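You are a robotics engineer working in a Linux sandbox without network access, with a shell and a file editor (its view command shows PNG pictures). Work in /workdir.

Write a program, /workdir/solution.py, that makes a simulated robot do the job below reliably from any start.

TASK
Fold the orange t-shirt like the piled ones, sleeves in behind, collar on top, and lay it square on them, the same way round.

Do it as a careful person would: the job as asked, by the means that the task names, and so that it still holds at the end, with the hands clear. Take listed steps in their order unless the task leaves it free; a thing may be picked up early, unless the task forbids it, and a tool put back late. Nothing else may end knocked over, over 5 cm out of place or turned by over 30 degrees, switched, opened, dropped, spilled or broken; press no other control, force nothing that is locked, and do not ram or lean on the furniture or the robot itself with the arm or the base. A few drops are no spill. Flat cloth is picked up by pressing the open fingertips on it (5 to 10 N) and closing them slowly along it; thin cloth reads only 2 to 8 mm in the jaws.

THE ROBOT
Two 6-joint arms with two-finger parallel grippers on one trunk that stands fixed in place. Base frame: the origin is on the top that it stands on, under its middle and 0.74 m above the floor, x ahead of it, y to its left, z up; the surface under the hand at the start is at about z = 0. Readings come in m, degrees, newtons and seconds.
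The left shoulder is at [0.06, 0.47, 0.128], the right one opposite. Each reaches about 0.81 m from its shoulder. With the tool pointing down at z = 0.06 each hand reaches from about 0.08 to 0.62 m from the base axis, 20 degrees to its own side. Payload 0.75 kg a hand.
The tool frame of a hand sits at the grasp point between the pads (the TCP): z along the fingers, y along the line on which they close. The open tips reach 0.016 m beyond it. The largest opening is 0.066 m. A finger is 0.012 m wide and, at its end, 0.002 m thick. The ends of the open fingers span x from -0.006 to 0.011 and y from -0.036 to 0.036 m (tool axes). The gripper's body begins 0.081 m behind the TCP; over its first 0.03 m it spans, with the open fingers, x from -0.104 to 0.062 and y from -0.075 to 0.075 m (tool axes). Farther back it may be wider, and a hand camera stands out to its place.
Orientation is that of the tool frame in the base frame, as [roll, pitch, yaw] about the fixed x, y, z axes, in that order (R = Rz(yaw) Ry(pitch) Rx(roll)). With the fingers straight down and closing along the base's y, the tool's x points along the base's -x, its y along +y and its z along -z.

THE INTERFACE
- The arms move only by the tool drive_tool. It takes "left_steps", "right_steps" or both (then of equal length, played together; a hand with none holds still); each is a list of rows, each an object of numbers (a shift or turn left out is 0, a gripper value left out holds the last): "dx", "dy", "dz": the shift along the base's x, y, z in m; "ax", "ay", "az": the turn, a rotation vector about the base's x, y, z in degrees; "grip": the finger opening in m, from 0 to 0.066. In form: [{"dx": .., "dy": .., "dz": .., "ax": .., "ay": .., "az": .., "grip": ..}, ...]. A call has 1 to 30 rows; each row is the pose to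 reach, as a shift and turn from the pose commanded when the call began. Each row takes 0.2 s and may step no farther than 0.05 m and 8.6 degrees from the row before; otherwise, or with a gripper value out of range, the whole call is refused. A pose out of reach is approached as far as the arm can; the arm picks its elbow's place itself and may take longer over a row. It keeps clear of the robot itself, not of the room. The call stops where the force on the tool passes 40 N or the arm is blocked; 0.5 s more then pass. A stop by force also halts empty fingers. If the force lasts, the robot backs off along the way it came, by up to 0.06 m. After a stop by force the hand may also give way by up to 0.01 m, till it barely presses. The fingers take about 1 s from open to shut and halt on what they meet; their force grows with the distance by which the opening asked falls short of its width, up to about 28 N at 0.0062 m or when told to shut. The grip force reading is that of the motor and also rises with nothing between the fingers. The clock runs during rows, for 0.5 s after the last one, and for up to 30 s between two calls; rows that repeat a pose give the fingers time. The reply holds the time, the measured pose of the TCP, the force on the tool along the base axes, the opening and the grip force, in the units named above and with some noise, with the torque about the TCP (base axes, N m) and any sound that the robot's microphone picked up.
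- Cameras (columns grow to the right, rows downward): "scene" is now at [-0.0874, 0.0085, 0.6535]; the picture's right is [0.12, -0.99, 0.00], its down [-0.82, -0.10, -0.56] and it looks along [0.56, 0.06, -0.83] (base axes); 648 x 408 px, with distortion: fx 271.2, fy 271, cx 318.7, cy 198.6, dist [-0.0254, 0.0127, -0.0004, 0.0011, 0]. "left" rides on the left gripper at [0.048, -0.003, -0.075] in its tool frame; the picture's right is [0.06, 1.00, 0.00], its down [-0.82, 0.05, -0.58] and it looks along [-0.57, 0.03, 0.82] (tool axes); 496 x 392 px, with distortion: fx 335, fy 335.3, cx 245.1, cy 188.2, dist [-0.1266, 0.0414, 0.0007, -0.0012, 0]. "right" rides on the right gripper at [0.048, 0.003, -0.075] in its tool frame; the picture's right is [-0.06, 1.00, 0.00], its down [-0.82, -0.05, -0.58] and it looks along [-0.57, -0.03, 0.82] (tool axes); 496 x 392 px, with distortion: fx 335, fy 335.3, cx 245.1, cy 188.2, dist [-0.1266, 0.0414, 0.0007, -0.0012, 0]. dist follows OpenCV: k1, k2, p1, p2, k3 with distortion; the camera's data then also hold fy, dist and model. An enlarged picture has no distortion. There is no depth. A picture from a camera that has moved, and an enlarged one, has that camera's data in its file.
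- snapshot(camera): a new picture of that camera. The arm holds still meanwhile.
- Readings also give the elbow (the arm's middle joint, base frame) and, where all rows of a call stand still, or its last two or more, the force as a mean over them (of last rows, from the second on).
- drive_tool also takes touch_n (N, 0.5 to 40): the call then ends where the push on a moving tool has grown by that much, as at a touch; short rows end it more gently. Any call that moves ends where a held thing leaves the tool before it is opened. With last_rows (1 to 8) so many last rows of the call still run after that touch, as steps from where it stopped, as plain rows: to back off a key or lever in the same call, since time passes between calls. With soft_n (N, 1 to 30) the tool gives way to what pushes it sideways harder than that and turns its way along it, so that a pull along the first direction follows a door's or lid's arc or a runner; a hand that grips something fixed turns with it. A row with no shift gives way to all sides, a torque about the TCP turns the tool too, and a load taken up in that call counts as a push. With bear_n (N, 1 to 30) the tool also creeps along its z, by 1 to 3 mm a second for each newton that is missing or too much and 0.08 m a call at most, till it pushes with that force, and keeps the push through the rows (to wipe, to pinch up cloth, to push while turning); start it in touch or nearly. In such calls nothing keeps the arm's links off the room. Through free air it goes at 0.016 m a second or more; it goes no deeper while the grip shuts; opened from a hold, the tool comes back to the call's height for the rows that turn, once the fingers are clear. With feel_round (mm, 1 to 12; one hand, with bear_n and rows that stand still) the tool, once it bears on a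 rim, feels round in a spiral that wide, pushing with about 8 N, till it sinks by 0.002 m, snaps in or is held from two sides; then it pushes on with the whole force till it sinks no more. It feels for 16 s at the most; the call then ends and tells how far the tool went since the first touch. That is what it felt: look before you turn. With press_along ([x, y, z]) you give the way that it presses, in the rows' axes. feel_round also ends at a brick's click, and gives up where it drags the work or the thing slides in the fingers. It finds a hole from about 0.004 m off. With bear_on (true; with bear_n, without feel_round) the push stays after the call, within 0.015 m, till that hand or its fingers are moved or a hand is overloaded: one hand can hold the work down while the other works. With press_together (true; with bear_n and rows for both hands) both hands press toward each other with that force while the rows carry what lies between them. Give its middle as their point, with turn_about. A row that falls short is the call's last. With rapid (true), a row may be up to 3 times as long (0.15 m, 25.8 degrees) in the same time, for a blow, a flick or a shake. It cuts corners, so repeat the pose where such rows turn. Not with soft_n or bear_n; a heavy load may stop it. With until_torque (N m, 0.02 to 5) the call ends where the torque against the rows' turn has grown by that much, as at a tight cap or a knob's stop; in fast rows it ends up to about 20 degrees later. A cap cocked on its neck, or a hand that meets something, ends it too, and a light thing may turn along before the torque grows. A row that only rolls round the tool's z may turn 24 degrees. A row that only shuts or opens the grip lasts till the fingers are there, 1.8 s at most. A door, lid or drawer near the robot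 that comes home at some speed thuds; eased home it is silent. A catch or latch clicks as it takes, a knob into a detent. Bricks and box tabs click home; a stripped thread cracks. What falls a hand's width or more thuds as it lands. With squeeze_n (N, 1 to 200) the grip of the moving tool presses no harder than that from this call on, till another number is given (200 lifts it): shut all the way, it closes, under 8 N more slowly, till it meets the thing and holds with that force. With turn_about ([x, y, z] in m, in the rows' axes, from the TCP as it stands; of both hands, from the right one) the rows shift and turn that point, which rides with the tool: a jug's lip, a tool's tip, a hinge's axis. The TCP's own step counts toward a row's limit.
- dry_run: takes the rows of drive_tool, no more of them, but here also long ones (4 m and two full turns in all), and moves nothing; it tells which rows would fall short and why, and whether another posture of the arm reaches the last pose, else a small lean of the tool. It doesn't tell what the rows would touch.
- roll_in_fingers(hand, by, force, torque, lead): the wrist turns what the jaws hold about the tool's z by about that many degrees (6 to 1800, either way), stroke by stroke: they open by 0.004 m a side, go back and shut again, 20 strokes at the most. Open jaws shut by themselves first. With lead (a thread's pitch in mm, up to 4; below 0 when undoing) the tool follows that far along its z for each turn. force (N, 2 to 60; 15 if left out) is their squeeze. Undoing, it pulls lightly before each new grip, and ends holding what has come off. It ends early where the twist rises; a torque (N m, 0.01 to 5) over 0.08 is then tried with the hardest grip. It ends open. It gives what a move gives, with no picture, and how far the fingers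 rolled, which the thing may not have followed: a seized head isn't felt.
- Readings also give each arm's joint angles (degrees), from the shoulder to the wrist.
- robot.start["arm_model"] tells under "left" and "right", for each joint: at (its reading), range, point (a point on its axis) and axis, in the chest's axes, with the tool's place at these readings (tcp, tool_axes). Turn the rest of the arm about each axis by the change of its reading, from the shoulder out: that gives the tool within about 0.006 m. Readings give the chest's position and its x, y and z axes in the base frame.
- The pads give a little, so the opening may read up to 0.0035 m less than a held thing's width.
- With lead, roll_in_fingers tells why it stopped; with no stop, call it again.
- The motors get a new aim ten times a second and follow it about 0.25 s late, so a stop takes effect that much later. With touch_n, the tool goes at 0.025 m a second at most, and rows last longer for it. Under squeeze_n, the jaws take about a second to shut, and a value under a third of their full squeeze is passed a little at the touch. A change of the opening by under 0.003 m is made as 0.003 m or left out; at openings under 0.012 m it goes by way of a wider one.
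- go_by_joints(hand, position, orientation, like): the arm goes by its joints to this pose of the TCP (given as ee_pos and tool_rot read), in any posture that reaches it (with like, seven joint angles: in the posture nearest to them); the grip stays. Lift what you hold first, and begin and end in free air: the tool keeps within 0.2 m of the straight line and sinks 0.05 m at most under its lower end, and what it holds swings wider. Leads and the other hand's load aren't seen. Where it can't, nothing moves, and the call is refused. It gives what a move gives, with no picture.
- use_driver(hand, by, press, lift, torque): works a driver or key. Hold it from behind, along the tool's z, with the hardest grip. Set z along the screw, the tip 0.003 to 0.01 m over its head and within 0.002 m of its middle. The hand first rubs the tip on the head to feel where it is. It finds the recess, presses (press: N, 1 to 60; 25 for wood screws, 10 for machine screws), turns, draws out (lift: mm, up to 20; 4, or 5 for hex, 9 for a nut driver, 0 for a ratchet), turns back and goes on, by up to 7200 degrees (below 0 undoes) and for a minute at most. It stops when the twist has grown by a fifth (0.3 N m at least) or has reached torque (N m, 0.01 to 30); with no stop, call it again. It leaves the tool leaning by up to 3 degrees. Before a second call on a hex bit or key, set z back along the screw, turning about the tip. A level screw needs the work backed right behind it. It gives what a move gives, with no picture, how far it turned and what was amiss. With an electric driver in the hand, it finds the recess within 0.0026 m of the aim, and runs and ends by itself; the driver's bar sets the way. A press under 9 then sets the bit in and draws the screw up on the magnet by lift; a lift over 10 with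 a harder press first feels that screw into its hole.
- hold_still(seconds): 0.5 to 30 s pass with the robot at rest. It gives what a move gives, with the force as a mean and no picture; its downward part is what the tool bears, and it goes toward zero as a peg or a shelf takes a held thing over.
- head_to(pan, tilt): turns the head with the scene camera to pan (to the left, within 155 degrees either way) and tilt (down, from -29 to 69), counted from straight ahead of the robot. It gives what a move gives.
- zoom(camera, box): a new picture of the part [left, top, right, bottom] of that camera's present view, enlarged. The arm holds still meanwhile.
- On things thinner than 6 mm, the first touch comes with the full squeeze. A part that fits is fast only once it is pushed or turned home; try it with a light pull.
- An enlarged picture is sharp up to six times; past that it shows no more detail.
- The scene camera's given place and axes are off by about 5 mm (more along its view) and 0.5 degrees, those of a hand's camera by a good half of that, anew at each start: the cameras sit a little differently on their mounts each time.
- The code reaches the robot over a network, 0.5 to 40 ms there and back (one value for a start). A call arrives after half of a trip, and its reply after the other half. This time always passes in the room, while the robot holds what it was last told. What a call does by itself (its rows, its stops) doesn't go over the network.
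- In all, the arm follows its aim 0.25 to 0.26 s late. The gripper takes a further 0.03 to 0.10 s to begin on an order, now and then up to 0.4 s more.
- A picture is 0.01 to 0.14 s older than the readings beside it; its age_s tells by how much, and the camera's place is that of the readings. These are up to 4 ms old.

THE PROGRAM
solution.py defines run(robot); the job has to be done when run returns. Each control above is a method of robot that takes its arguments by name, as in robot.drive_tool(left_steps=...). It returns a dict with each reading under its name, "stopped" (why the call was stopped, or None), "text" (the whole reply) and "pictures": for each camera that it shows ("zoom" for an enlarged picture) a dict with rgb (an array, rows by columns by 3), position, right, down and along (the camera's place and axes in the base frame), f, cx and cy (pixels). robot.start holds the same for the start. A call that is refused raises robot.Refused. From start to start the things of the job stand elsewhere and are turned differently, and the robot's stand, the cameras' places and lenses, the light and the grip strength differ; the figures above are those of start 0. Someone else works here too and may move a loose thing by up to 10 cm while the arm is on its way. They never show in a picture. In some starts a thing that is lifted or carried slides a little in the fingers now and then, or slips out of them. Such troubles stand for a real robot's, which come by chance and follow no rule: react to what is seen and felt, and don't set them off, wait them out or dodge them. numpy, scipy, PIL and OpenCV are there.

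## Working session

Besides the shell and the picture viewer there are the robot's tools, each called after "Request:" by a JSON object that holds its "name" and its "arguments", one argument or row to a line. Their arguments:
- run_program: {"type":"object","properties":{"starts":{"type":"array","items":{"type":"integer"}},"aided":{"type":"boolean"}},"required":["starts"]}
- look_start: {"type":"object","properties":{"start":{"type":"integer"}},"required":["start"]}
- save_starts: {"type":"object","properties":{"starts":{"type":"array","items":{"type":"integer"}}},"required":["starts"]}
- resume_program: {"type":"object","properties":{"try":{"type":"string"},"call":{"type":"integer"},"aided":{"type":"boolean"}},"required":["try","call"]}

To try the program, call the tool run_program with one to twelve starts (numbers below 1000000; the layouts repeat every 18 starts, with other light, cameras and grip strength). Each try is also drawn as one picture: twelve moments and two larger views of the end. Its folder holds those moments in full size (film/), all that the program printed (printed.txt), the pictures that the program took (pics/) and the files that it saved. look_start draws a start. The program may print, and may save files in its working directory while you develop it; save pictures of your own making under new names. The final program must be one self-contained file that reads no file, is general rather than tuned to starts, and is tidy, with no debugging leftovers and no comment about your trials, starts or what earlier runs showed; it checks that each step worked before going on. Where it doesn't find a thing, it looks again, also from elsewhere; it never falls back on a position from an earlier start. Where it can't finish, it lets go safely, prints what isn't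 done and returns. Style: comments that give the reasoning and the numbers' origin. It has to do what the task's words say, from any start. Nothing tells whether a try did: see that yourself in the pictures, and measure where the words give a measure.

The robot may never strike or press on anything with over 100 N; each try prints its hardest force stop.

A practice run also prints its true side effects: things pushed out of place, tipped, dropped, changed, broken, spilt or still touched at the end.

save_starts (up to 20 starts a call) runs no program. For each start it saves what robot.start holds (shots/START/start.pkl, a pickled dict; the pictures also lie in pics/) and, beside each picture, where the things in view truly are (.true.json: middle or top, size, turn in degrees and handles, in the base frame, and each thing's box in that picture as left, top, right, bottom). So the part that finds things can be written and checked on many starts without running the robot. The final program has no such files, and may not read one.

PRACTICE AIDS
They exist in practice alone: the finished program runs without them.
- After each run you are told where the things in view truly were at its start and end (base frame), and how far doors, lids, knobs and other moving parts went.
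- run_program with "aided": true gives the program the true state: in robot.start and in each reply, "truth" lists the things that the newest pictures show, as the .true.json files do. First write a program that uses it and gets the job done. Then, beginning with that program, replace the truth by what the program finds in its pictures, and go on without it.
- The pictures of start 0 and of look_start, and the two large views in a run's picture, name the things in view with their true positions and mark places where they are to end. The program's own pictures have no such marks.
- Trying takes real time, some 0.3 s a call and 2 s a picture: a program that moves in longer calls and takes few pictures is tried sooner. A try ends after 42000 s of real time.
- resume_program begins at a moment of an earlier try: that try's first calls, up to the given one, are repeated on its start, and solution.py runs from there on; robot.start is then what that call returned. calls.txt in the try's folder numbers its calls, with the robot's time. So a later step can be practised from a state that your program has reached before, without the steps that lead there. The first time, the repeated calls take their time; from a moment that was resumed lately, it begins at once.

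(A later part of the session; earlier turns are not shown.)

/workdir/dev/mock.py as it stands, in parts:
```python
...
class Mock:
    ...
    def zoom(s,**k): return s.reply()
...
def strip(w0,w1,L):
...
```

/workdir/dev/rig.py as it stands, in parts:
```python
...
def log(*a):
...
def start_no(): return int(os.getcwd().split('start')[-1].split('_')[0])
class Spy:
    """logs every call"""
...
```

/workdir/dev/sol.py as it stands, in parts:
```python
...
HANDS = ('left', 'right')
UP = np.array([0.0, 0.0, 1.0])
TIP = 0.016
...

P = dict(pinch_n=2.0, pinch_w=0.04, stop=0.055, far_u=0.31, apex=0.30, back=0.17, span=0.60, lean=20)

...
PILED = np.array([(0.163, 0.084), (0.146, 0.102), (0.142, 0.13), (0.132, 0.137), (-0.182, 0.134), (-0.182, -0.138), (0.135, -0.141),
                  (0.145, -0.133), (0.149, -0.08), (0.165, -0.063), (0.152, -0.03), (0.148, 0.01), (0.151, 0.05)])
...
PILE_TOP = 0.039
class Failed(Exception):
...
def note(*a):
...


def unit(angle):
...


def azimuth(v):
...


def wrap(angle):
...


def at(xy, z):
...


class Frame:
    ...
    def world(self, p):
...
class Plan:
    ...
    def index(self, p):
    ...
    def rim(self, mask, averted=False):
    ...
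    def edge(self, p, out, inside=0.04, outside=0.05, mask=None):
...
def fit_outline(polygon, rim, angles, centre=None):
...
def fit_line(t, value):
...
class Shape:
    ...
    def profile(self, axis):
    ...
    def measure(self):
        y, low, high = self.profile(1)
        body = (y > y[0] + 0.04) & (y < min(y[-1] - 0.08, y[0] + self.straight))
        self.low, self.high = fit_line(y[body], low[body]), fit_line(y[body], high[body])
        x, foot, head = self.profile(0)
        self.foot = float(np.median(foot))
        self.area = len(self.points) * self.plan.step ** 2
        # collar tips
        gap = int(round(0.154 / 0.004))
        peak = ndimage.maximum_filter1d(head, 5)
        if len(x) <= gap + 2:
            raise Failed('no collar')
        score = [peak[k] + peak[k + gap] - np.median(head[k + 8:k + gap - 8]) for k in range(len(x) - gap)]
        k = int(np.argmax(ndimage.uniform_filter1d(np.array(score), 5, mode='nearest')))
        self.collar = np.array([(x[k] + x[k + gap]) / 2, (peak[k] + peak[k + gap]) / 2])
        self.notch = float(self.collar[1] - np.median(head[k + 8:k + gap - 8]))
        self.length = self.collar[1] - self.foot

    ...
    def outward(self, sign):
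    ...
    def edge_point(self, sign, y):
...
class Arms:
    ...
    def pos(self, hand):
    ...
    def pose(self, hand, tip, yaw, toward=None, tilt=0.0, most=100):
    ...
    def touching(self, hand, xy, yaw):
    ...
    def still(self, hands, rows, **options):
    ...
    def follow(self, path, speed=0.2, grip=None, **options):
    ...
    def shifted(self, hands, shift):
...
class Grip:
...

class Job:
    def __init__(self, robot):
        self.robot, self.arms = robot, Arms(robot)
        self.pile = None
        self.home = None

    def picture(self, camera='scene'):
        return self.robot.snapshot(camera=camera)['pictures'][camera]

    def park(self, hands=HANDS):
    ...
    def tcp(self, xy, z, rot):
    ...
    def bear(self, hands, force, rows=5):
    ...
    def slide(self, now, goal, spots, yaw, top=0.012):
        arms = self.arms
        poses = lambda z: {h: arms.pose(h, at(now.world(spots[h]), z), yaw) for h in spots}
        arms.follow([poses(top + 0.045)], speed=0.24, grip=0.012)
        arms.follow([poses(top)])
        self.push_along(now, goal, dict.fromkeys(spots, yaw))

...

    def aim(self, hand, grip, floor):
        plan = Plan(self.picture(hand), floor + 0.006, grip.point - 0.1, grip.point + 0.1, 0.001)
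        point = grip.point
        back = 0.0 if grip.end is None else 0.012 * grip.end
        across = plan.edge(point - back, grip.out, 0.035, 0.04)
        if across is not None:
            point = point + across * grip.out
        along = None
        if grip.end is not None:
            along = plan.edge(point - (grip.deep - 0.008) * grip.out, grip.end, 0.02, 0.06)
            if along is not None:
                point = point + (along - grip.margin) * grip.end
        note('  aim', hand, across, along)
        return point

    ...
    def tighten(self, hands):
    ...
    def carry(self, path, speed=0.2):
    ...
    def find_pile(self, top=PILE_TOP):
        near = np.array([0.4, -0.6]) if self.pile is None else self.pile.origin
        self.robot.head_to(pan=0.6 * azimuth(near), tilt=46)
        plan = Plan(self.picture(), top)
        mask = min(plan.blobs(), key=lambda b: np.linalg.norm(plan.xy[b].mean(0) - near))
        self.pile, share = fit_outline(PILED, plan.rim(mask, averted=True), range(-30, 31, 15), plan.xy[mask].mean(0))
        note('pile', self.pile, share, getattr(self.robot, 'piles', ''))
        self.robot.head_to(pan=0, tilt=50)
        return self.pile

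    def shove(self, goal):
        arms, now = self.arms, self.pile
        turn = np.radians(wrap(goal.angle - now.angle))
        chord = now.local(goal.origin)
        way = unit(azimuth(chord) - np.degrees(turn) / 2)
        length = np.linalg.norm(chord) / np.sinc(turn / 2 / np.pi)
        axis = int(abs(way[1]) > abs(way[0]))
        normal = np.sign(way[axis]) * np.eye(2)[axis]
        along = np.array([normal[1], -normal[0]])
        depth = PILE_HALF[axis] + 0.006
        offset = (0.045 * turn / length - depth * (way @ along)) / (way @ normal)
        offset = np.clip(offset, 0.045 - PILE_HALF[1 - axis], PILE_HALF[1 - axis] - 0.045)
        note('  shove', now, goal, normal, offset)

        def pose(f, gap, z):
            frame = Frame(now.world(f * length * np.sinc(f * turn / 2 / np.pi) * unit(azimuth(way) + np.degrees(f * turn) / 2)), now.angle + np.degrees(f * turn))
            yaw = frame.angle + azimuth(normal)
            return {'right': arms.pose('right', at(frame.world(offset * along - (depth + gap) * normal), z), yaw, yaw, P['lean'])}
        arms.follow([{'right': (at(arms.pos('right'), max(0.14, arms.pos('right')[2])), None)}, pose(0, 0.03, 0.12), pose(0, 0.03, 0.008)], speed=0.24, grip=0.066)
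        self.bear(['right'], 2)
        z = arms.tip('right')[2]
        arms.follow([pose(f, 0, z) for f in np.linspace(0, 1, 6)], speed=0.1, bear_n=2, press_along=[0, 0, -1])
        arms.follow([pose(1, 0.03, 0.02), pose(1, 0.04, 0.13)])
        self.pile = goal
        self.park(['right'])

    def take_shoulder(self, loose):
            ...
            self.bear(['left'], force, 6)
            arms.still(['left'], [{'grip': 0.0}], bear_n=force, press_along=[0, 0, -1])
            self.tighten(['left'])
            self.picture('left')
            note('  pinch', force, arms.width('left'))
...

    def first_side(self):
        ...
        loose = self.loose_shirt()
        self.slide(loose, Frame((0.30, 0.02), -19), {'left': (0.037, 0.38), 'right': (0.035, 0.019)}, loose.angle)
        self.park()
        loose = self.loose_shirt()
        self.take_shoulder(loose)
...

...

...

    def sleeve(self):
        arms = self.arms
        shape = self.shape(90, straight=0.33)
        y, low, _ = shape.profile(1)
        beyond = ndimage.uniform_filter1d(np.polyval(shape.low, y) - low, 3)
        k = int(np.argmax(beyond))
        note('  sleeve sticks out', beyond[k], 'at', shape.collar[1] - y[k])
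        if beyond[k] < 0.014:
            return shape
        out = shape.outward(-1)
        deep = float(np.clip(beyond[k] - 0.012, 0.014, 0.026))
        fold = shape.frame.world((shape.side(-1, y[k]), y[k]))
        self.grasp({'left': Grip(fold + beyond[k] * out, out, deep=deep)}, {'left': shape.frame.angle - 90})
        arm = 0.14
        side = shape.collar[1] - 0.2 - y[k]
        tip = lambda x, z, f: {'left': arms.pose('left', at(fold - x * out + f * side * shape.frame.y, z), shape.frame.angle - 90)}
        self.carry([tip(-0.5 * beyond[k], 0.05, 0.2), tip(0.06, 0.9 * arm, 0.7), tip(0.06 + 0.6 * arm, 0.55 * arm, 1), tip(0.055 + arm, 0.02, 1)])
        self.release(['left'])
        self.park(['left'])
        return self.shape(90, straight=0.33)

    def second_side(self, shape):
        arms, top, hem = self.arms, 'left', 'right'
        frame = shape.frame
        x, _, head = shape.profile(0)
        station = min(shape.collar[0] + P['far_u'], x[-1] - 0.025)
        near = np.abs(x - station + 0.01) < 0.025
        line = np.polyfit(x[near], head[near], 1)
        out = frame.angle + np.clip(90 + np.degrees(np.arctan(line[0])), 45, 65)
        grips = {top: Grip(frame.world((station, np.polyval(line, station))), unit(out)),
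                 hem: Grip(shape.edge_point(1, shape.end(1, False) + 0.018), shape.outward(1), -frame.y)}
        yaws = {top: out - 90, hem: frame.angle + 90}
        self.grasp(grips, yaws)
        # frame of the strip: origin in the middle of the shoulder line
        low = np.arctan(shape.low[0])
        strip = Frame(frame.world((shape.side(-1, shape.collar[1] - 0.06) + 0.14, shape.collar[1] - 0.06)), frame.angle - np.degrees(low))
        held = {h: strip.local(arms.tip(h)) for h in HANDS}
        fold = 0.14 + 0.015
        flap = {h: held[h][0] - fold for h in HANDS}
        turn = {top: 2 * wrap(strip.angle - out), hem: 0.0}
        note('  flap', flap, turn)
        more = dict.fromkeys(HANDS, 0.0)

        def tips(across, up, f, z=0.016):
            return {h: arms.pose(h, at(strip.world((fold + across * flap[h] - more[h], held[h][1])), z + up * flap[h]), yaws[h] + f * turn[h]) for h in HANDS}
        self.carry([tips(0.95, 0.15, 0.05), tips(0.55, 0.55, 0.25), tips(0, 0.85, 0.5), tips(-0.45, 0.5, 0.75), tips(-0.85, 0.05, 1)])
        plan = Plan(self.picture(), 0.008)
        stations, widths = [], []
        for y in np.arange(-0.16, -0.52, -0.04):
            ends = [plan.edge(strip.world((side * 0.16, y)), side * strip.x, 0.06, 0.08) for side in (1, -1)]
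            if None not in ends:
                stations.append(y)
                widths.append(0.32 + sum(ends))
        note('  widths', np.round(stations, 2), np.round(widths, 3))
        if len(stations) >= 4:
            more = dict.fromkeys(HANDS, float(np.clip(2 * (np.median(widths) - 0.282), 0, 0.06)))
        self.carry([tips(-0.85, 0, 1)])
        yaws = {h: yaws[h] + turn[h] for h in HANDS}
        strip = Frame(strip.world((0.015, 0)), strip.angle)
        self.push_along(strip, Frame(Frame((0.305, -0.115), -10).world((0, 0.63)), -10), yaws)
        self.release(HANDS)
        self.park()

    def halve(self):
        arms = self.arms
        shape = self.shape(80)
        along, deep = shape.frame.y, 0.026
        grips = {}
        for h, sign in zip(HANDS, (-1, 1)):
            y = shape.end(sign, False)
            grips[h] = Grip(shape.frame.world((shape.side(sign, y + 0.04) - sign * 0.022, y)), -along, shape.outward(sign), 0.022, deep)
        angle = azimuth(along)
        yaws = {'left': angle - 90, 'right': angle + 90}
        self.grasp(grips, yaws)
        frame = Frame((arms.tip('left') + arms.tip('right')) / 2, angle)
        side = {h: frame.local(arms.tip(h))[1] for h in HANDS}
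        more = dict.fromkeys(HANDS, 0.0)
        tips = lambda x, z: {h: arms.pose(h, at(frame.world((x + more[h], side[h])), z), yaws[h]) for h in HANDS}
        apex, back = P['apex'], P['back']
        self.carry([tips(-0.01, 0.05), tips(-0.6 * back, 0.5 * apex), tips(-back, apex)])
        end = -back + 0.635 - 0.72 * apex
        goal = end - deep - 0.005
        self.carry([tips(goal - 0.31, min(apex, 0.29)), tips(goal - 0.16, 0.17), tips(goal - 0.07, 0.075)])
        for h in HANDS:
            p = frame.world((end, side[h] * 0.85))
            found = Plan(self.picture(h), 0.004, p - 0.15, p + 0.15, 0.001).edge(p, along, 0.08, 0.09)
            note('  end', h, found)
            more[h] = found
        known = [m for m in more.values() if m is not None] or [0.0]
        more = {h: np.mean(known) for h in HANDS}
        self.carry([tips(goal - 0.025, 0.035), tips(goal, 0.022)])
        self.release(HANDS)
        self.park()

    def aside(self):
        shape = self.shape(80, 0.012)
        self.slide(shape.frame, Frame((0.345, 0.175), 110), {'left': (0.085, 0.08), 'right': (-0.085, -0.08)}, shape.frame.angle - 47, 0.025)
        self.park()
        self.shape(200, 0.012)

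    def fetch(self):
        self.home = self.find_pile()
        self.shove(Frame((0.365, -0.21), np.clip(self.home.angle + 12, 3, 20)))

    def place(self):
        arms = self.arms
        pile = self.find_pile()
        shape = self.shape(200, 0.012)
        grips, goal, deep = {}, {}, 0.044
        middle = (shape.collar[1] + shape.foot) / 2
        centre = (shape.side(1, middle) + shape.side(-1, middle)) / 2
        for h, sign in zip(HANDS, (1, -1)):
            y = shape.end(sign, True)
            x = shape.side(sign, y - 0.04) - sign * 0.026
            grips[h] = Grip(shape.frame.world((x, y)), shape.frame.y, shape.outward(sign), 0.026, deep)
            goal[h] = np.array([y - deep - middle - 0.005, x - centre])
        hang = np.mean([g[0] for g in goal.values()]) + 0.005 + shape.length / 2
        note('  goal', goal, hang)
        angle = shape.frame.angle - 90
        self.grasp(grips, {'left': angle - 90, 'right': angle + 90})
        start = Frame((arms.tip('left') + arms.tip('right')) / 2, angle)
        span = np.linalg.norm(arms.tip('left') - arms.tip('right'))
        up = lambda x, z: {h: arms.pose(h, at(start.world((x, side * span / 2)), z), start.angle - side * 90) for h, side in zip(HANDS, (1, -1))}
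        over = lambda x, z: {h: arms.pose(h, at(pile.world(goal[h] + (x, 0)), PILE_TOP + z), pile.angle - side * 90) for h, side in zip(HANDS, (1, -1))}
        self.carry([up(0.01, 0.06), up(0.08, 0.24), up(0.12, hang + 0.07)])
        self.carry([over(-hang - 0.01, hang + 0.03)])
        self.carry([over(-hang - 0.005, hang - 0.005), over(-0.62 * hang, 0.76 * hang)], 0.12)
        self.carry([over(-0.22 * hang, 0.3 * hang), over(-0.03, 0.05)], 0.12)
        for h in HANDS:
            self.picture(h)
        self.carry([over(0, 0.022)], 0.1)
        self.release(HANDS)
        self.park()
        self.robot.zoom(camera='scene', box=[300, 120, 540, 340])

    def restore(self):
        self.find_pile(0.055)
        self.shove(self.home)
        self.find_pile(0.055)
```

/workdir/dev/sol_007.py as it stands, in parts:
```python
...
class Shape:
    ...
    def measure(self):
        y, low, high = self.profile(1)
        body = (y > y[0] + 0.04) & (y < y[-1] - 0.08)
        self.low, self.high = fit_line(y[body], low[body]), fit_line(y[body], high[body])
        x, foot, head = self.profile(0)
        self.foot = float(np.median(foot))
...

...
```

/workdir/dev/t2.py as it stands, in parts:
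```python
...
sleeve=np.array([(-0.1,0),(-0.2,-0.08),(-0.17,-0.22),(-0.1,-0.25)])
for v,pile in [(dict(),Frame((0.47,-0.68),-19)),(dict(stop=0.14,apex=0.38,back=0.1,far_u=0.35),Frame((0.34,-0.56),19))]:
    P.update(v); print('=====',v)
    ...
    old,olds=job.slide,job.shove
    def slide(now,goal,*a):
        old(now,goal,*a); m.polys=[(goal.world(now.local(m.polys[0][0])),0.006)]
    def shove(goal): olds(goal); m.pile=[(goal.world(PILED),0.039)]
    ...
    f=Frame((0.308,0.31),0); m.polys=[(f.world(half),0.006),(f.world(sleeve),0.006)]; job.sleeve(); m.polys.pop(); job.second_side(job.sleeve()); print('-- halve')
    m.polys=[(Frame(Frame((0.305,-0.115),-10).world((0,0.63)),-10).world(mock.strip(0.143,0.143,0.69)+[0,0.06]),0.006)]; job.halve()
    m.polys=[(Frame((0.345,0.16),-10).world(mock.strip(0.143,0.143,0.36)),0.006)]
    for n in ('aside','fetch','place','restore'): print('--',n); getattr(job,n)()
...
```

```bash
cd /workdir && python - <<'EOF'
import re
s=open('dev/sol.py').read()
def sub(a,b,cnt=1):
    global s
    assert a in s,a
    s=s.replace(a,b,cnt)
def method(name,new):
    global s
    m=re.search(r'    def %s\(self.*?(?=\n    def |\Z)'%name,s[s.index('class Job'):],re.S); o=s.index('class Job')
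    s=s[:o+m.start()]+new.strip('\n')+'\n'+s[o+m.end():]
sub("P = dict(pinch_n=2.0, pinch_w=0.04, stop=0.055, far_u=0.31, apex=0.30, back=0.17, span=0.60, lean=20)",
    "P = dict(pinch_n=2.0, pinch_w=0.04, pinch_bear=True, stop=0.14, far_u=0.31, apex=0.37, back=0.18, span=0.60, lean=10,\n         flip=0.125, top_pull=1.15, hem_deep=0.02, short=0.015, deep=0.04, sweep=0.0, press=6)")
sub("""        body = (y > y[0] + 0.04) & (y < min(y[-1] - 0.08, y[0] + self.straight))
        self.low, self.high = fit_line(y[body], low[body]), fit_line(y[body], high[body])""",
"""        body = (y > y[0] + 0.04) & (y < y[-1] - 0.08)
        part = body & (y < y[0] + self.straight)
        self.low, self.high = fit_line(y[body], low[body]), fit_line(y[part], high[part])""")
method('slide','''
    def slide(self, now, goal, spots, yaw, top=0.012, spread=0.0):
        arms = self.arms
        poses = lambda z: {h: arms.pose(h, at(now.world(spots[h]), z), yaw) for h in spots}
        arms.follow([poses(top + 0.045)], speed=0.24, grip=0.012)
        arms.follow([poses(top)])
        self.bear(spots, 3)
        held = {h: now.local(arms.tip(h)) for h in spots}
        apart = {h: spread / 2 * unit(azimuth(held[h] - np.mean(list(held.values()), 0))) for h in spots}
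        turn = wrap(goal.angle - now.angle)
        path = []
        for f in (0.25, 0.5, 0.75, 1):
            frame = Frame(now.origin + f * (goal.origin - now.origin), now.angle + f * turn)
            path.append({h: arms.pose(h, at(frame.world(held[h] + min(1, 2 * f) * apart[h]), arms.tip(h)[2]), yaw + f * turn) for h in spots})
        arms.follow(path, speed=0.15, bear_n=3, press_along=[0, 0, -1])
        self.park()
''')
method('push_along','')
method('grasp','''
    def grasp(self, grips, yaws, force=5):
        arms = self.arms
        opening = min(0.064, max(g.deep for g in grips.values()) + 0.018)
        spot = lambda h, p: p + (opening / 2 - grips[h].deep) * grips[h].out
        rot = {h: arms.touching(h, spot(h, g.point), yaws[h]) for h, g in grips.items()}
        view = {h: self.viewing(spot(h, g.point), 0.04, rot[h]) for h, g in grips.items()}
        arms.follow([{h: self.tcp(view[h], 0.08, rot[h]) for h in grips},
                     {h: self.tcp(view[h], 0.04, rot[h]) for h in grips}], speed=0.24, grip=opening)
        points = {h: self.aim(h, g) for h, g in grips.items()}
        arms.follow([{h: self.tcp(spot(h, points[h]), 0.03, rot[h]) for h in grips}], speed=0.1)
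        arms.follow([{h: self.tcp(spot(h, points[h]), 0.004, rot[h]) for h in grips}], speed=0.1)
        self.bear(grips, force, 4)
        arms.still(grips, [{'grip': 0.0}], bear_n=force, press_along=[0, 0, -1])
        for h in grips:
            self.picture(h)
        if any(arms.width(h) < 0.0008 for h in grips):
            raise Failed('missed')

    def viewing(self, xy, z, rot):
        """Where the fingertips stand, at height z, for the hand's camera to have xy between them in its picture."""
        eye, ray = rot.apply([0.048, 0, -0.075 - TIP]), rot.apply([-0.45, 0, 0.89])
        ahead = (eye - ray * (z + eye[2]) / ray[2])[:2]
        return xy - ahead * min(1.0, 0.05 / max(np.linalg.norm(ahead), 1e-6))
''')
method('tighten','')
sub("def aim(self, hand, grip, floor):","def aim(self, hand, grip):")
sub("floor + 0.006, grip.point","0.006, grip.point")
sub("""            arms.still(['left'], [{'grip': 0.0}], bear_n=force, press_along=[0, 0, -1])
            self.tighten(['left'])
""","""            arms.still(['left'], [{'grip': 0.0}], **(dict(bear_n=force, press_along=[0, 0, -1]) if P['pinch_bear'] else {}))
""")
sub("""(0.035, 0.019)}, loose.angle)
        self.park()
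""","""(0.035, 0.019)}, loose.angle)
""")
method('release','''
    def release(self, hands, sweep=None):
        arms = self.arms
        arms.still(hands, [{'grip': 0.035 if sweep is None else 0.02}])
        if sweep is not None:
            arms.follow([arms.shifted(hands, sweep)], speed=0.1)
        arms.follow([{h: (arms.pos(h) - arms.rot(h).apply(0.05 * UP) + 0.02 * UP, None) for h in hands}], grip=0.035)
''')
method('sleeve','''
    def sleeve(self):
        arms = self.arms
        for end in (P['flip'], 0.05, None):
            shape = self.shape(90, straight=0.33)
            y, low, _ = shape.profile(1)
            lower = (y > y[0] + 0.04) & (y < y[0] + 0.36)
            fold = shape.high[0] * y + np.median((low - shape.high[0] * y)[lower])
            beyond = ndimage.uniform_filter1d(fold - low, 3) * (y > y[0] + 0.36)
            note('  sleeve sticks out', beyond.max(), 'at', shape.collar[1] - y[np.argmax(beyond)])
            if beyond.max() < 0.016 or end is None:
                return shape
            k = int(np.median(np.flatnonzero(beyond > 0.5 * beyond.max())))
            out, yaw = -shape.outward(1), shape.frame.angle - 90
            deep = float(np.clip(beyond[k] - 0.018, 0.014, 0.022))
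            base = shape.frame.world((fold[k], y[k]))
            self.grasp({'left': Grip(base + beyond[k] * out, out, deep=deep)}, {'left': yaw})
            base = base + ((arms.tip('left')[:2] - base) @ shape.frame.y) * shape.frame.y
            tip = lambda x, z: {'left': arms.pose('left', at(base - x * out, z), yaw)}
            self.carry([tip(-0.5 * beyond[k], 0.04), tip(0.25 * end, 0.03 + 0.4 * end), tip(0.72 * end, 0.03 + 0.25 * end), tip(end, 0.025)])
            self.release(['left'])
            self.park(['left'])
''')
method('second_side','''
    def second_side(self, shape):
        arms, top, hem = self.arms, 'left', 'right'
        frame = shape.frame
        x, _, head = shape.profile(0)
        station = min(shape.collar[0] + P['far_u'], x[-1] - 0.025)
        near = np.abs(x - station + 0.01) < 0.025
        line = np.polyfit(x[near], head[near], 1)
        out = frame.angle + np.clip(90 + np.degrees(np.arctan(line[0])), 45, 65)
        grips = {top: Grip(frame.world((station, np.polyval(line, station))), unit(out)),
                 hem: Grip(shape.edge_point(1, shape.end(1, False) + 0.018), shape.outward(1), -frame.y)}
        yaws = {top: out - 90, hem: frame.angle + 90}
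        self.grasp(grips, yaws)
        # the fold line: origin at its shoulder end
        y = shape.collar[1] - 0.04
        ends = frame.world([((shape.side(-1, y) + shape.collar[0] + 0.14) / 2 + 0.14, y), (shape.side(-1, shape.foot) + 0.28, shape.foot)])
        line = Frame(ends[0], azimuth(ends[0] - ends[1]) - 90)
        held = {h: line.local(arms.tip(h)) for h in HANDS}
        turn = {top: 2 * wrap(line.angle - out), hem: 0.0}
        pull = {top: P['top_pull'], hem: 0.9}
        note('  flap', held, turn)
        more = dict.fromkeys(HANDS, 0.0)

        def tips(across, up, f, z=0.018):
            place = lambda h: line.world((across * held[h][0] * (pull[h] if across < 0 else 1) - more[h], held[h][1]))
            return {h: arms.pose(h, at(place(h), z + up * held[h][0]), yaws[h] + f * turn[h]) for h in HANDS}
        self.carry([tips(0.95, 0.15, 0.05), tips(0.55, 0.55, 0.25), tips(0, 0.85, 0.5), tips(-0.5, 0.5, 0.75), tips(-0.9, 0.08, 1)])
        plan = Plan(self.picture(), 0.008)
        stations, widths = [], []
        for y in np.arange(-0.12, -0.62, -0.03):
            ends = [plan.edge(line.world((x, y)), side * line.x, 0.06, 0.08) for x, side in ((0, 1), (-0.28, -1))]
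            if None not in ends:
                stations.append(y)
                widths.append(0.28 + sum(ends))
        note('  widths', np.round(stations, 2), np.round(widths, 3))
        if len(stations) >= 8:
            width = fit_line(np.array(stations), np.array(widths))
            more[hem] = float(np.clip(2 * (np.polyval(width, -0.6) - 0.284) - 0.1 * pull[hem] * held[hem][0], -0.02, 0.05))
            more[top] = float(np.clip(2 * (np.polyval(width, -0.15) - 0.278) - 0.1 * pull[top] * held[top][0], -0.02, 0.04))
            note('  more', more)
        self.carry([tips(-1, 0, 1)])
        self.release(HANDS)
        self.park()

    def line_up(self):
        shape = self.shape(90)
        middle = lambda y: ((shape.side(1, y) + shape.side(-1, y)) / 2, y)
        now = Frame(shape.frame.world(middle(shape.foot)), shape.frame.angle)
        self.slide(now, Frame((0.305, -0.055), -8), {'left': (0, shape.length - 0.075), 'right': (0, 0.05)}, now.angle, 0.018,
                   spread=float(np.clip(0.69 - shape.length, 0.005, 0.03)))
''')
method('halve','''
    def halve(self):
        arms = self.arms
        shape = self.shape(82)
        along, grips = shape.frame.y, {}
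        for h, sign in zip(HANDS, (-1, 1)):
            y = shape.end(sign, False)
            grips[h] = Grip(shape.frame.world((shape.side(sign, y + 0.04) - sign * 0.022, y)), -along, shape.outward(sign), 0.022, P['hem_deep'])
        angle = azimuth(along)
        yaws = {'left': angle - 90, 'right': angle + 90}
        self.grasp(grips, yaws)
        frame = Frame((arms.tip('left') + arms.tip('right')) / 2, angle)
        side = {h: frame.local(arms.tip(h))[1] for h in HANDS}
        self.span = side['left'] - side['right']
        tips = lambda x, z: {h: arms.pose(h, at(frame.world((x[h] if isinstance(x, dict) else x, side[h])), z), yaws[h]) for h in HANDS}
        apex, back = P['apex'], P['back']
        self.carry([tips(-0.01, 0.05), tips(-0.6 * back, 0.5 * apex), tips(-back, apex)])
        # how far the shoulders were drawn along
        plan = Plan(self.picture(), 0.006)
        x, _, head = shape.profile(0)
        outline = shape.frame.world(np.stack([x, head], -1))
        drawn = back + 0.55 * apex
        found = [plan.edge(p - drawn * along, along, 0.1, 0.1) for p in outline[5:-5:2]]
        found = [f for f in found if f is not None]
        note('  drawn', drawn, np.round(found, 3))
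        if len(found) >= 3:
            drawn -= np.median(found)
        local = frame.local(outline)
        end = {h: local[np.argmin(np.abs(local[:, 1] - side[h])), 0] - drawn for h in HANDS}
        goal = np.mean(list(end.values())) - P['short']
        self.carry([tips(goal - 0.33, min(apex, 0.33)), tips(goal - 0.16, 0.19), tips(goal - 0.035, 0.06)])
        for h in HANDS:
            p = frame.world((end[h], side[h]))
            found = Plan(self.picture(h), 0.006, p - 0.15, p + 0.15, 0.001).edge(p, along, 0.04, 0.05)
            note('  end', h, end[h], found)
            end[h] += found or 0.0
        goal = {h: end[h] - P['short'] for h in HANDS}
        self.carry([tips(goal, 0.024)], 0.1)
        for h in HANDS:
            self.picture(h)
        self.release(HANDS)
        self.park()
''')
method('aside','''
    def aside(self):
        shape = self.shape(82, 0.012)
        self.slide(shape.frame, Frame((0.39, 0.2), 70), {'left': (0.1, 0.105), 'right': (-0.1, -0.125)}, shape.frame.angle - 41, 0.025)
        self.shape(160, 0.012)
''')
sub("self.shove(Frame((0.365, -0.21), np.clip(self.home.angle + 12, 3, 20)))","self.shove(Frame((0.365, -0.23), np.clip(self.home.angle + 12, 5, 15)))")
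method('place','''
    def place(self):
        arms = self.arms
        pile = self.find_pile()
        shape = self.shape(160, 0.012)
        grips, goal, deep = {}, {}, P['deep']
        middle = (shape.collar[1] + shape.foot) / 2
        centre = (shape.side(1, middle) + shape.side(-1, middle)) / 2
        margin = float(np.clip((shape.width(shape.collar[1] - 0.06) - self.span) / 2, 0.022, 0.04))
        for h, sign in zip(HANDS, (1, -1)):
            y = shape.end(sign, True)
            x = shape.side(sign, y - 0.04) - sign * margin
            grips[h] = Grip(shape.frame.world((x, y)), shape.frame.y, shape.outward(sign), margin, deep)
            goal[h] = np.array([y - deep - middle - 0.008, x - centre])
        hang = np.mean([g[0] for g in goal.values()]) + 0.008 + shape.length / 2
        note('  goal', goal, hang)
        angle = shape.frame.angle - 90
        self.grasp(grips, {'left': angle - 90, 'right': angle + 90}, P['press'])
        start = Frame((arms.tip('left') + arms.tip('right')) / 2, angle)
        span = np.linalg.norm(arms.tip('left') - arms.tip('right'))
        mid = (goal['left'][1] + goal['right'][1]) / 2
        goal = {h: np.array([goal[h][0], mid + side * span / 2]) for h, side in zip(HANDS, (1, -1))}
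        up = lambda x, z: {h: arms.pose(h, at(start.world((x, side * span / 2)), z), start.angle - side * 90) for h, side in zip(HANDS, (1, -1))}
        over = lambda x, z: {h: arms.pose(h, at(pile.world(goal[h] + (x, 0)), PILE_TOP + z), pile.angle - side * 90) for h, side in zip(HANDS, (1, -1))}
        self.carry([up(0.01, 0.06), up(0.08, 0.24), up(0.11, hang + 0.1)])
        self.carry([over(-hang - 0.015, hang + 0.06)])
        self.carry([over(-hang - 0.015, hang + 0.005), over(-0.8 * hang, 0.9 * hang), over(-0.5 * hang, 0.63 * hang)], 0.12)
        self.carry([over(-0.2 * hang, 0.31 * hang), over(-0.03, 0.06)], 0.12)
        for h in HANDS:
            self.picture(h)
        self.carry([over(0, 0.02)], 0.1)
        for h in HANDS:
            self.picture(h)
        self.release(HANDS, at(P['sweep'] * pile.x, 0.004) if P['sweep'] else None)
        self.park()
        self.robot.zoom(camera='scene', box=[300, 120, 540, 340])
''')
sub("""        self.bear(['right'], 2)
        z = arms.tip('right')[2]
        arms.follow([pose(f, 0, z) for f in np.linspace(0, 1, 6)], speed=0.1, bear_n=2, press_along=[0, 0, -1])""",
"""        self.bear(['right'], 4)
        z = arms.tip('right')[2]
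        arms.follow([pose(f, 0, z) for f in np.linspace(0, 1, 6)], speed=0.1, bear_n=4, press_along=[0, 0, -1])""")
sub("""        self.pile, share = fit_outline(PILED, plan.rim(mask, averted=True), range(-30, 31, 15), plan.xy[mask].mean(0))
""","""        fit, share = fit_outline(PILED, plan.rim(mask, averted=True), range(-30, 31, 15), plan.xy[mask].mean(0))
        if self.pile is None or abs(wrap(fit.angle - self.pile.angle)) < 30:
            self.pile = fit
""")
s=re.sub(r'\n{3,}(    def )',r'\n\n\1',s)
open('dev/sol.py','w').write(s)

t=open('dev/t2.py').read()
t=t.replace("def slide(now,goal,*a):\n        old(now,goal,*a)","def slide(now,goal,*a,**k):\n        old(now,goal,*a,**k)")
t=t.replace("(dict(stop=0.14,apex=0.38,back=0.1,far_u=0.35)","(dict(sweep=0.04)")
t=t.replace("m.polys=[(Frame(Frame((0.305,-0.115),-10).world((0,0.63)),-10).world(mock.strip(0.143,0.143,0.69)+[0,0.06]),0.006)]; job.halve()","m.polys=[(Frame((0.308,0.37),0).world(mock.strip(0.143,0.143,0.69)),0.006)]; job.line_up(); job.halve()")
t=t.replace("Frame((0.345,0.16),-10)","Frame((0.345,0.21),-8)")
open('dev/t2.py','w').write(t)
EOF
python dev/t2.py | cut -c1-220
```

```text
===== {}
pile Frame([ 0.471 -0.682], -18.9) 1.0 
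loose Frame([ 0.44 -0.22], 5.0) 1.0
loose Frame([0.3  0.02], -19.0) 1.0
  pinch 2.0 0.0025
  aim right -3.469446951953614e-17 None
-- second
Shape Frame([0.37  0.025], 2.6) length 0.688 widths 0.430 0.382 collar->low 0.181 ->high 0.249 notch 0.020 area 0.289
  sleeve sticks out 0.05803145072083236 at 0.13421849588369503
  aim left -3.469446951953614e-17 None
Shape Frame([0.37  0.025], 2.6) length 0.688 widths 0.430 0.382 collar->low 0.181 ->high 0.249 notch 0.020 area 0.289
  sleeve sticks out 0.05803145072083236 at 0.13421849588369503
  aim left -3.469446951953614e-17 None
Shape Frame([0.37  0.025], 2.6) length 0.688 widths 0.430 0.382 collar->low 0.181 ->high 0.249 notch 0.020 area 0.289
  sleeve sticks out 0.05803145072083236 at 0.13421849588369503
Shape Frame([0.376 0.021], -0.0) length 0.691 widths 0.392 0.392 collar->low 0.142 ->high 0.250 notch 0.019 area 0.281
  sleeve sticks out 9.25185853854297e-18 at 0.20805455270768952
  aim left -0.0010000000000000356 None
  aim right -0.0010000000000000356 0.01599999999999996
  flap {'left': array([ 0.16833603, -0.08699534]), 'right': array([ 0.10696944, -0.6318295 ])} {'left': np.float64(-110.79320513866571), 'right': 0.0}
  widths [] []
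-- halve
Shape Frame([0.309 0.016], 0.0) length 0.689 widths 0.286 0.286 collar->low 0.143 ->high 0.143 notch 0.019 area 0.194
Shape Frame([0.351 0.278], -8.0) length 0.690 widths 0.288 0.287 collar->low 0.148 ->high 0.140 notch 0.020 area 0.195
  aim left -0.0010000000000000356 0.020999999999999963
  aim right -0.0010000000000000356 0.020999999999999963
  drawn 0.3835 []
  end left 0.2801704344090135 None
  end right 0.2794120334484848 None
   !! right 5 [0.45 0.15 0.06] wrist straight 14 ... [0.45 0.18 0.03] j5 -180
   !! right 1 [0.45 0.18 0.03] j5 -180 ... [0.45 0.18 0.03] j5 -180
   !! right 2 [0.44 0.16 0.04] j5 -180 ... [0.43 0.14 0.05] j5 -180
   !! right 7 [0.43 0.14 0.09] j5 -180 ... [ 0.38 -0.02  0.16] j5 -124
-- aside
Shape Frame([0.315 0.022], -7.9) length 0.357 widths 0.285 0.285 collar->low 0.142 ->high 0.142 notch 0.021 area 0.098
Shape Frame([0.387 0.201], 69.9) length 0.358 widths 0.285 0.286 collar->low 0.142 ->high 0.142 notch 0.020 area 0.098
-- fetch
pile Frame([ 0.471 -0.682], -18.9) 1.0 
  shove Frame([ 0.471 -0.682], -18.9) Frame([ 0.365 -0.23 ], 5.0) [0. 1.] 0.09759820067117714
-- place
pile Frame([ 0.366 -0.231], 5.0) 1.0 
Shape Frame([0.387 0.201], 69.9) length 0.358 widths 0.285 0.286 collar->low 0.142 ->high 0.142 notch 0.020 area 0.098
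  goal {'left': array([0.10375939, 0.12050228]), 'right': array([ 0.10575317, -0.12047664])} 0.29154793896272724
  aim left 0.003999999999999969 0.025999999999999968
  aim right -3.469446951953614e-17 0.019999999999999962
-- restore
pile Frame([ 0.351 -0.222], 4.8) 1.0 
  shove Frame([ 0.351 -0.222], 4.8) Frame([ 0.471 -0.682], -18.9) [-0. -1.] 0.017349242844159687
pile Frame([ 0.456 -0.662], -19.0) 1.0 
t 202.40000000000003
===== {'sweep': 0.04}
pile Frame([ 0.341 -0.561], 18.9) 1.0 
loose Frame([ 0.44 -0.22], 5.0) 1.0
loose Frame([0.3  0.02], -19.0) 1.0
  pinch 2.0 0.0025
  aim right -3.469446951953614e-17 None
-- second
Shape Frame([0.37  0.025], 2.6) length 0.688 widths 0.430 0.382 collar->low 0.181 ->high 0.249 notch 0.020 area 0.289
  sleeve sticks out 0.05803145072083236 at 0.13421849588369503
  aim left -3.469446951953614e-17 None
Shape Frame([0.37  0.025], 2.6) length 0.688 widths 0.430 0.382 collar->low 0.181 ->high 0.249 notch 0.020 area 0.289
  sleeve sticks out 0.05803145072083236 at 0.13421849588369503
  aim left -3.469446951953614e-17 None
Shape Frame([0.37  0.025], 2.6) length 0.688 widths 0.430 0.382 collar->low 0.181 ->high 0.249 notch 0.020 area 0.289
  sleeve sticks out 0.05803145072083236 at 0.13421849588369503
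Shape Frame([0.376 0.021], -0.0) length 0.691 widths 0.392 0.392 collar->low 0.142 ->high 0.250 notch 0.019 area 0.281
  sleeve sticks out 9.25185853854297e-18 at 0.20805455270768952
  aim left -0.0010000000000000356 None
  aim right -0.0010000000000000356 0.01599999999999996
  flap {'left': array([ 0.16833603, -0.08699534]), 'right': array([ 0.10696944, -0.6318295 ])} {'left': np.float64(-110.79320513866571), 'right': 0.0}
  widths [] []
-- halve
Shape Frame([0.309 0.016], 0.0) length 0.689 widths 0.286 0.286 collar->low 0.143 ->high 0.143 notch 0.019 area 0.194
Shape Frame([0.351 0.278], -8.0) length 0.690 widths 0.288 0.287 collar->low 0.148 ->high 0.140 notch 0.020 area 0.195
  aim left -0.0010000000000000356 0.020999999999999963
  aim right -0.0010000000000000356 0.020999999999999963
  drawn 0.3835 []
  end left 0.2801704344090135 None
  end right 0.2794120334484848 None
   !! right 5 [0.45 0.15 0.06] wrist straight 14 ... [0.45 0.18 0.03] j5 -180
   !! right 1 [0.45 0.18 0.03] j5 -180 ... [0.45 0.18 0.03] j5 -180
   !! right 2 [0.44 0.16 0.04] j5 -180 ... [0.43 0.14 0.05] j5 -180
   !! right 7 [0.43 0.14 0.09] j5 -180 ... [ 0.38 -0.02  0.16] j5 -124
-- aside
Shape Frame([0.315 0.022], -7.9) length 0.357 widths 0.285 0.285 collar->low 0.142 ->high 0.142 notch 0.021 area 0.098
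Shape Frame([0.387 0.201], 69.9) length 0.358 widths 0.285 0.286 collar->low 0.142 ->high 0.142 notch 0.020 area 0.098
-- fetch
pile Frame([ 0.341 -0.561], 18.9) 1.0 
  shove Frame([ 0.341 -0.561], 18.9) Frame([ 0.365 -0.23 ], 15.0) [0. 1.] -0.0674370412842773
-- place
pile Frame([ 0.366 -0.231], 15.0) 1.0 
Shape Frame([0.387 0.201], 69.9) length 0.358 widths 0.285 0.286 collar->low 0.142 ->high 0.142 notch 0.020 area 0.098
  goal {'left': array([0.10375939, 0.12050228]), 'right': array([ 0.10575317, -0.12047664])} 0.29154793896272724
  aim left 0.003999999999999969 0.025999999999999968
  aim right -3.469446951953614e-17 0.019999999999999962
-- restore
pile Frame([ 0.35  -0.223], 14.7) 1.0 
  shove Frame([ 0.35  -0.223], 14.7) Frame([ 0.341 -0.561], 18.9) [-0. -1.] -0.039083850354472226
pile Frame([ 0.328 -0.546], 18.9) 1.0 
t 201.70000000000005
```

```bash
cd /workdir && python - <<'EOF'
s=open('dev/sol.py').read()
def sub(a,b,cnt=1):
    global s
    assert a in s,a
    s=s.replace(a,b,cnt)
sub("apex=0.37, back=0.18","apex=0.38, back=0.19"); sub("top_pull=1.15","top_pull=1.05")
sub("hem: 0.9}","hem: 0.87}"); sub("tips(-0.9, 0.08, 1)","tips(-0.8, 0.1, 1)")
sub("""            more[hem] = float(np.clip(2 * (np.polyval(width, -0.6) - 0.284) - 0.1 * pull[hem] * held[hem][0], -0.02, 0.05))
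            more[top] = float(np.clip(2 * (np.polyval(width, -0.15) - 0.278) - 0.1 * pull[top] * held[top][0], -0.02, 0.04))
""","""            more[hem] = float(np.clip(2 * (np.polyval(width, -0.6) - 0.283) - 0.2 * pull[hem] * held[hem][0], -0.02, 0.04))
            note('  top would be', 2 * (np.polyval(width, 0) - 0.283) - 0.2 * pull[top] * held[top][0])
""")
sub("Frame((0.305, -0.055), -8)","Frame((0.30, -0.07), -4)")
s=s.replace("self.shape(82","self.shape(86")
open('dev/sol.py','w').write(s)
t=open('dev/t2.py').read().replace("Frame((0.345,0.21),-8)","Frame((0.32,0.21),-4)"); open('dev/t2.py','w').write(t)
EOF
python dev/t2.py | grep -E '!!|^t|Error'; cp dev/sol.py dev/sol_010.py; cat > solution.py <<'EOF'
import sys; sys.path.insert(0,'/workdir/dev')
import rig, sol, traceback, numpy as np
from sol import *
V={0:dict(),
   1:dict(pinch_bear=False,sweep=0.04),
   2:dict(pinch_bear=False,deep=0.03,short=0.008),
   3:dict(pinch_bear=False,deep=0.05,short=0.025),
   4:dict(deep=0.03,short=0.008,sweep=0.035,flip=0.1),
   6:dict(pinch_bear=False,flip=0.1,hem_deep=0.016),
   7:dict(flip=0.145,sweep=0.05,deep=0.05,short=0.02),
   8:dict(pinch_bear=False,press=9,stop=0.18),
   9:dict(pinch_bear=False,hem_deep=0.026,span=0.61),
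   10:dict(span=0.61,press=9,sweep=0.04),
   11:dict(stop=0.18,deep=0.035,short=0.005),
   17:dict(pinch_bear=False,flip=0.145)}
def run(robot):
    n=rig.start_no(); sol.note=rig.log; sol.P.update(V.get(n,{})); rig.log(sol.P)
    spy=rig.Spy(robot); job=sol.Job(spy)
    try:
        job.park(); job.find_pile()
        job.first_side(); job.second_side(job.sleeve()); job.line_up(); job.halve(); job.aside(); job.fetch(); job.place(); job.restore()
    except Exception:
        rig.log(traceback.format_exc()); job.picture()
EOF
```

```text
t 201.8
t 201.10000000000002
```

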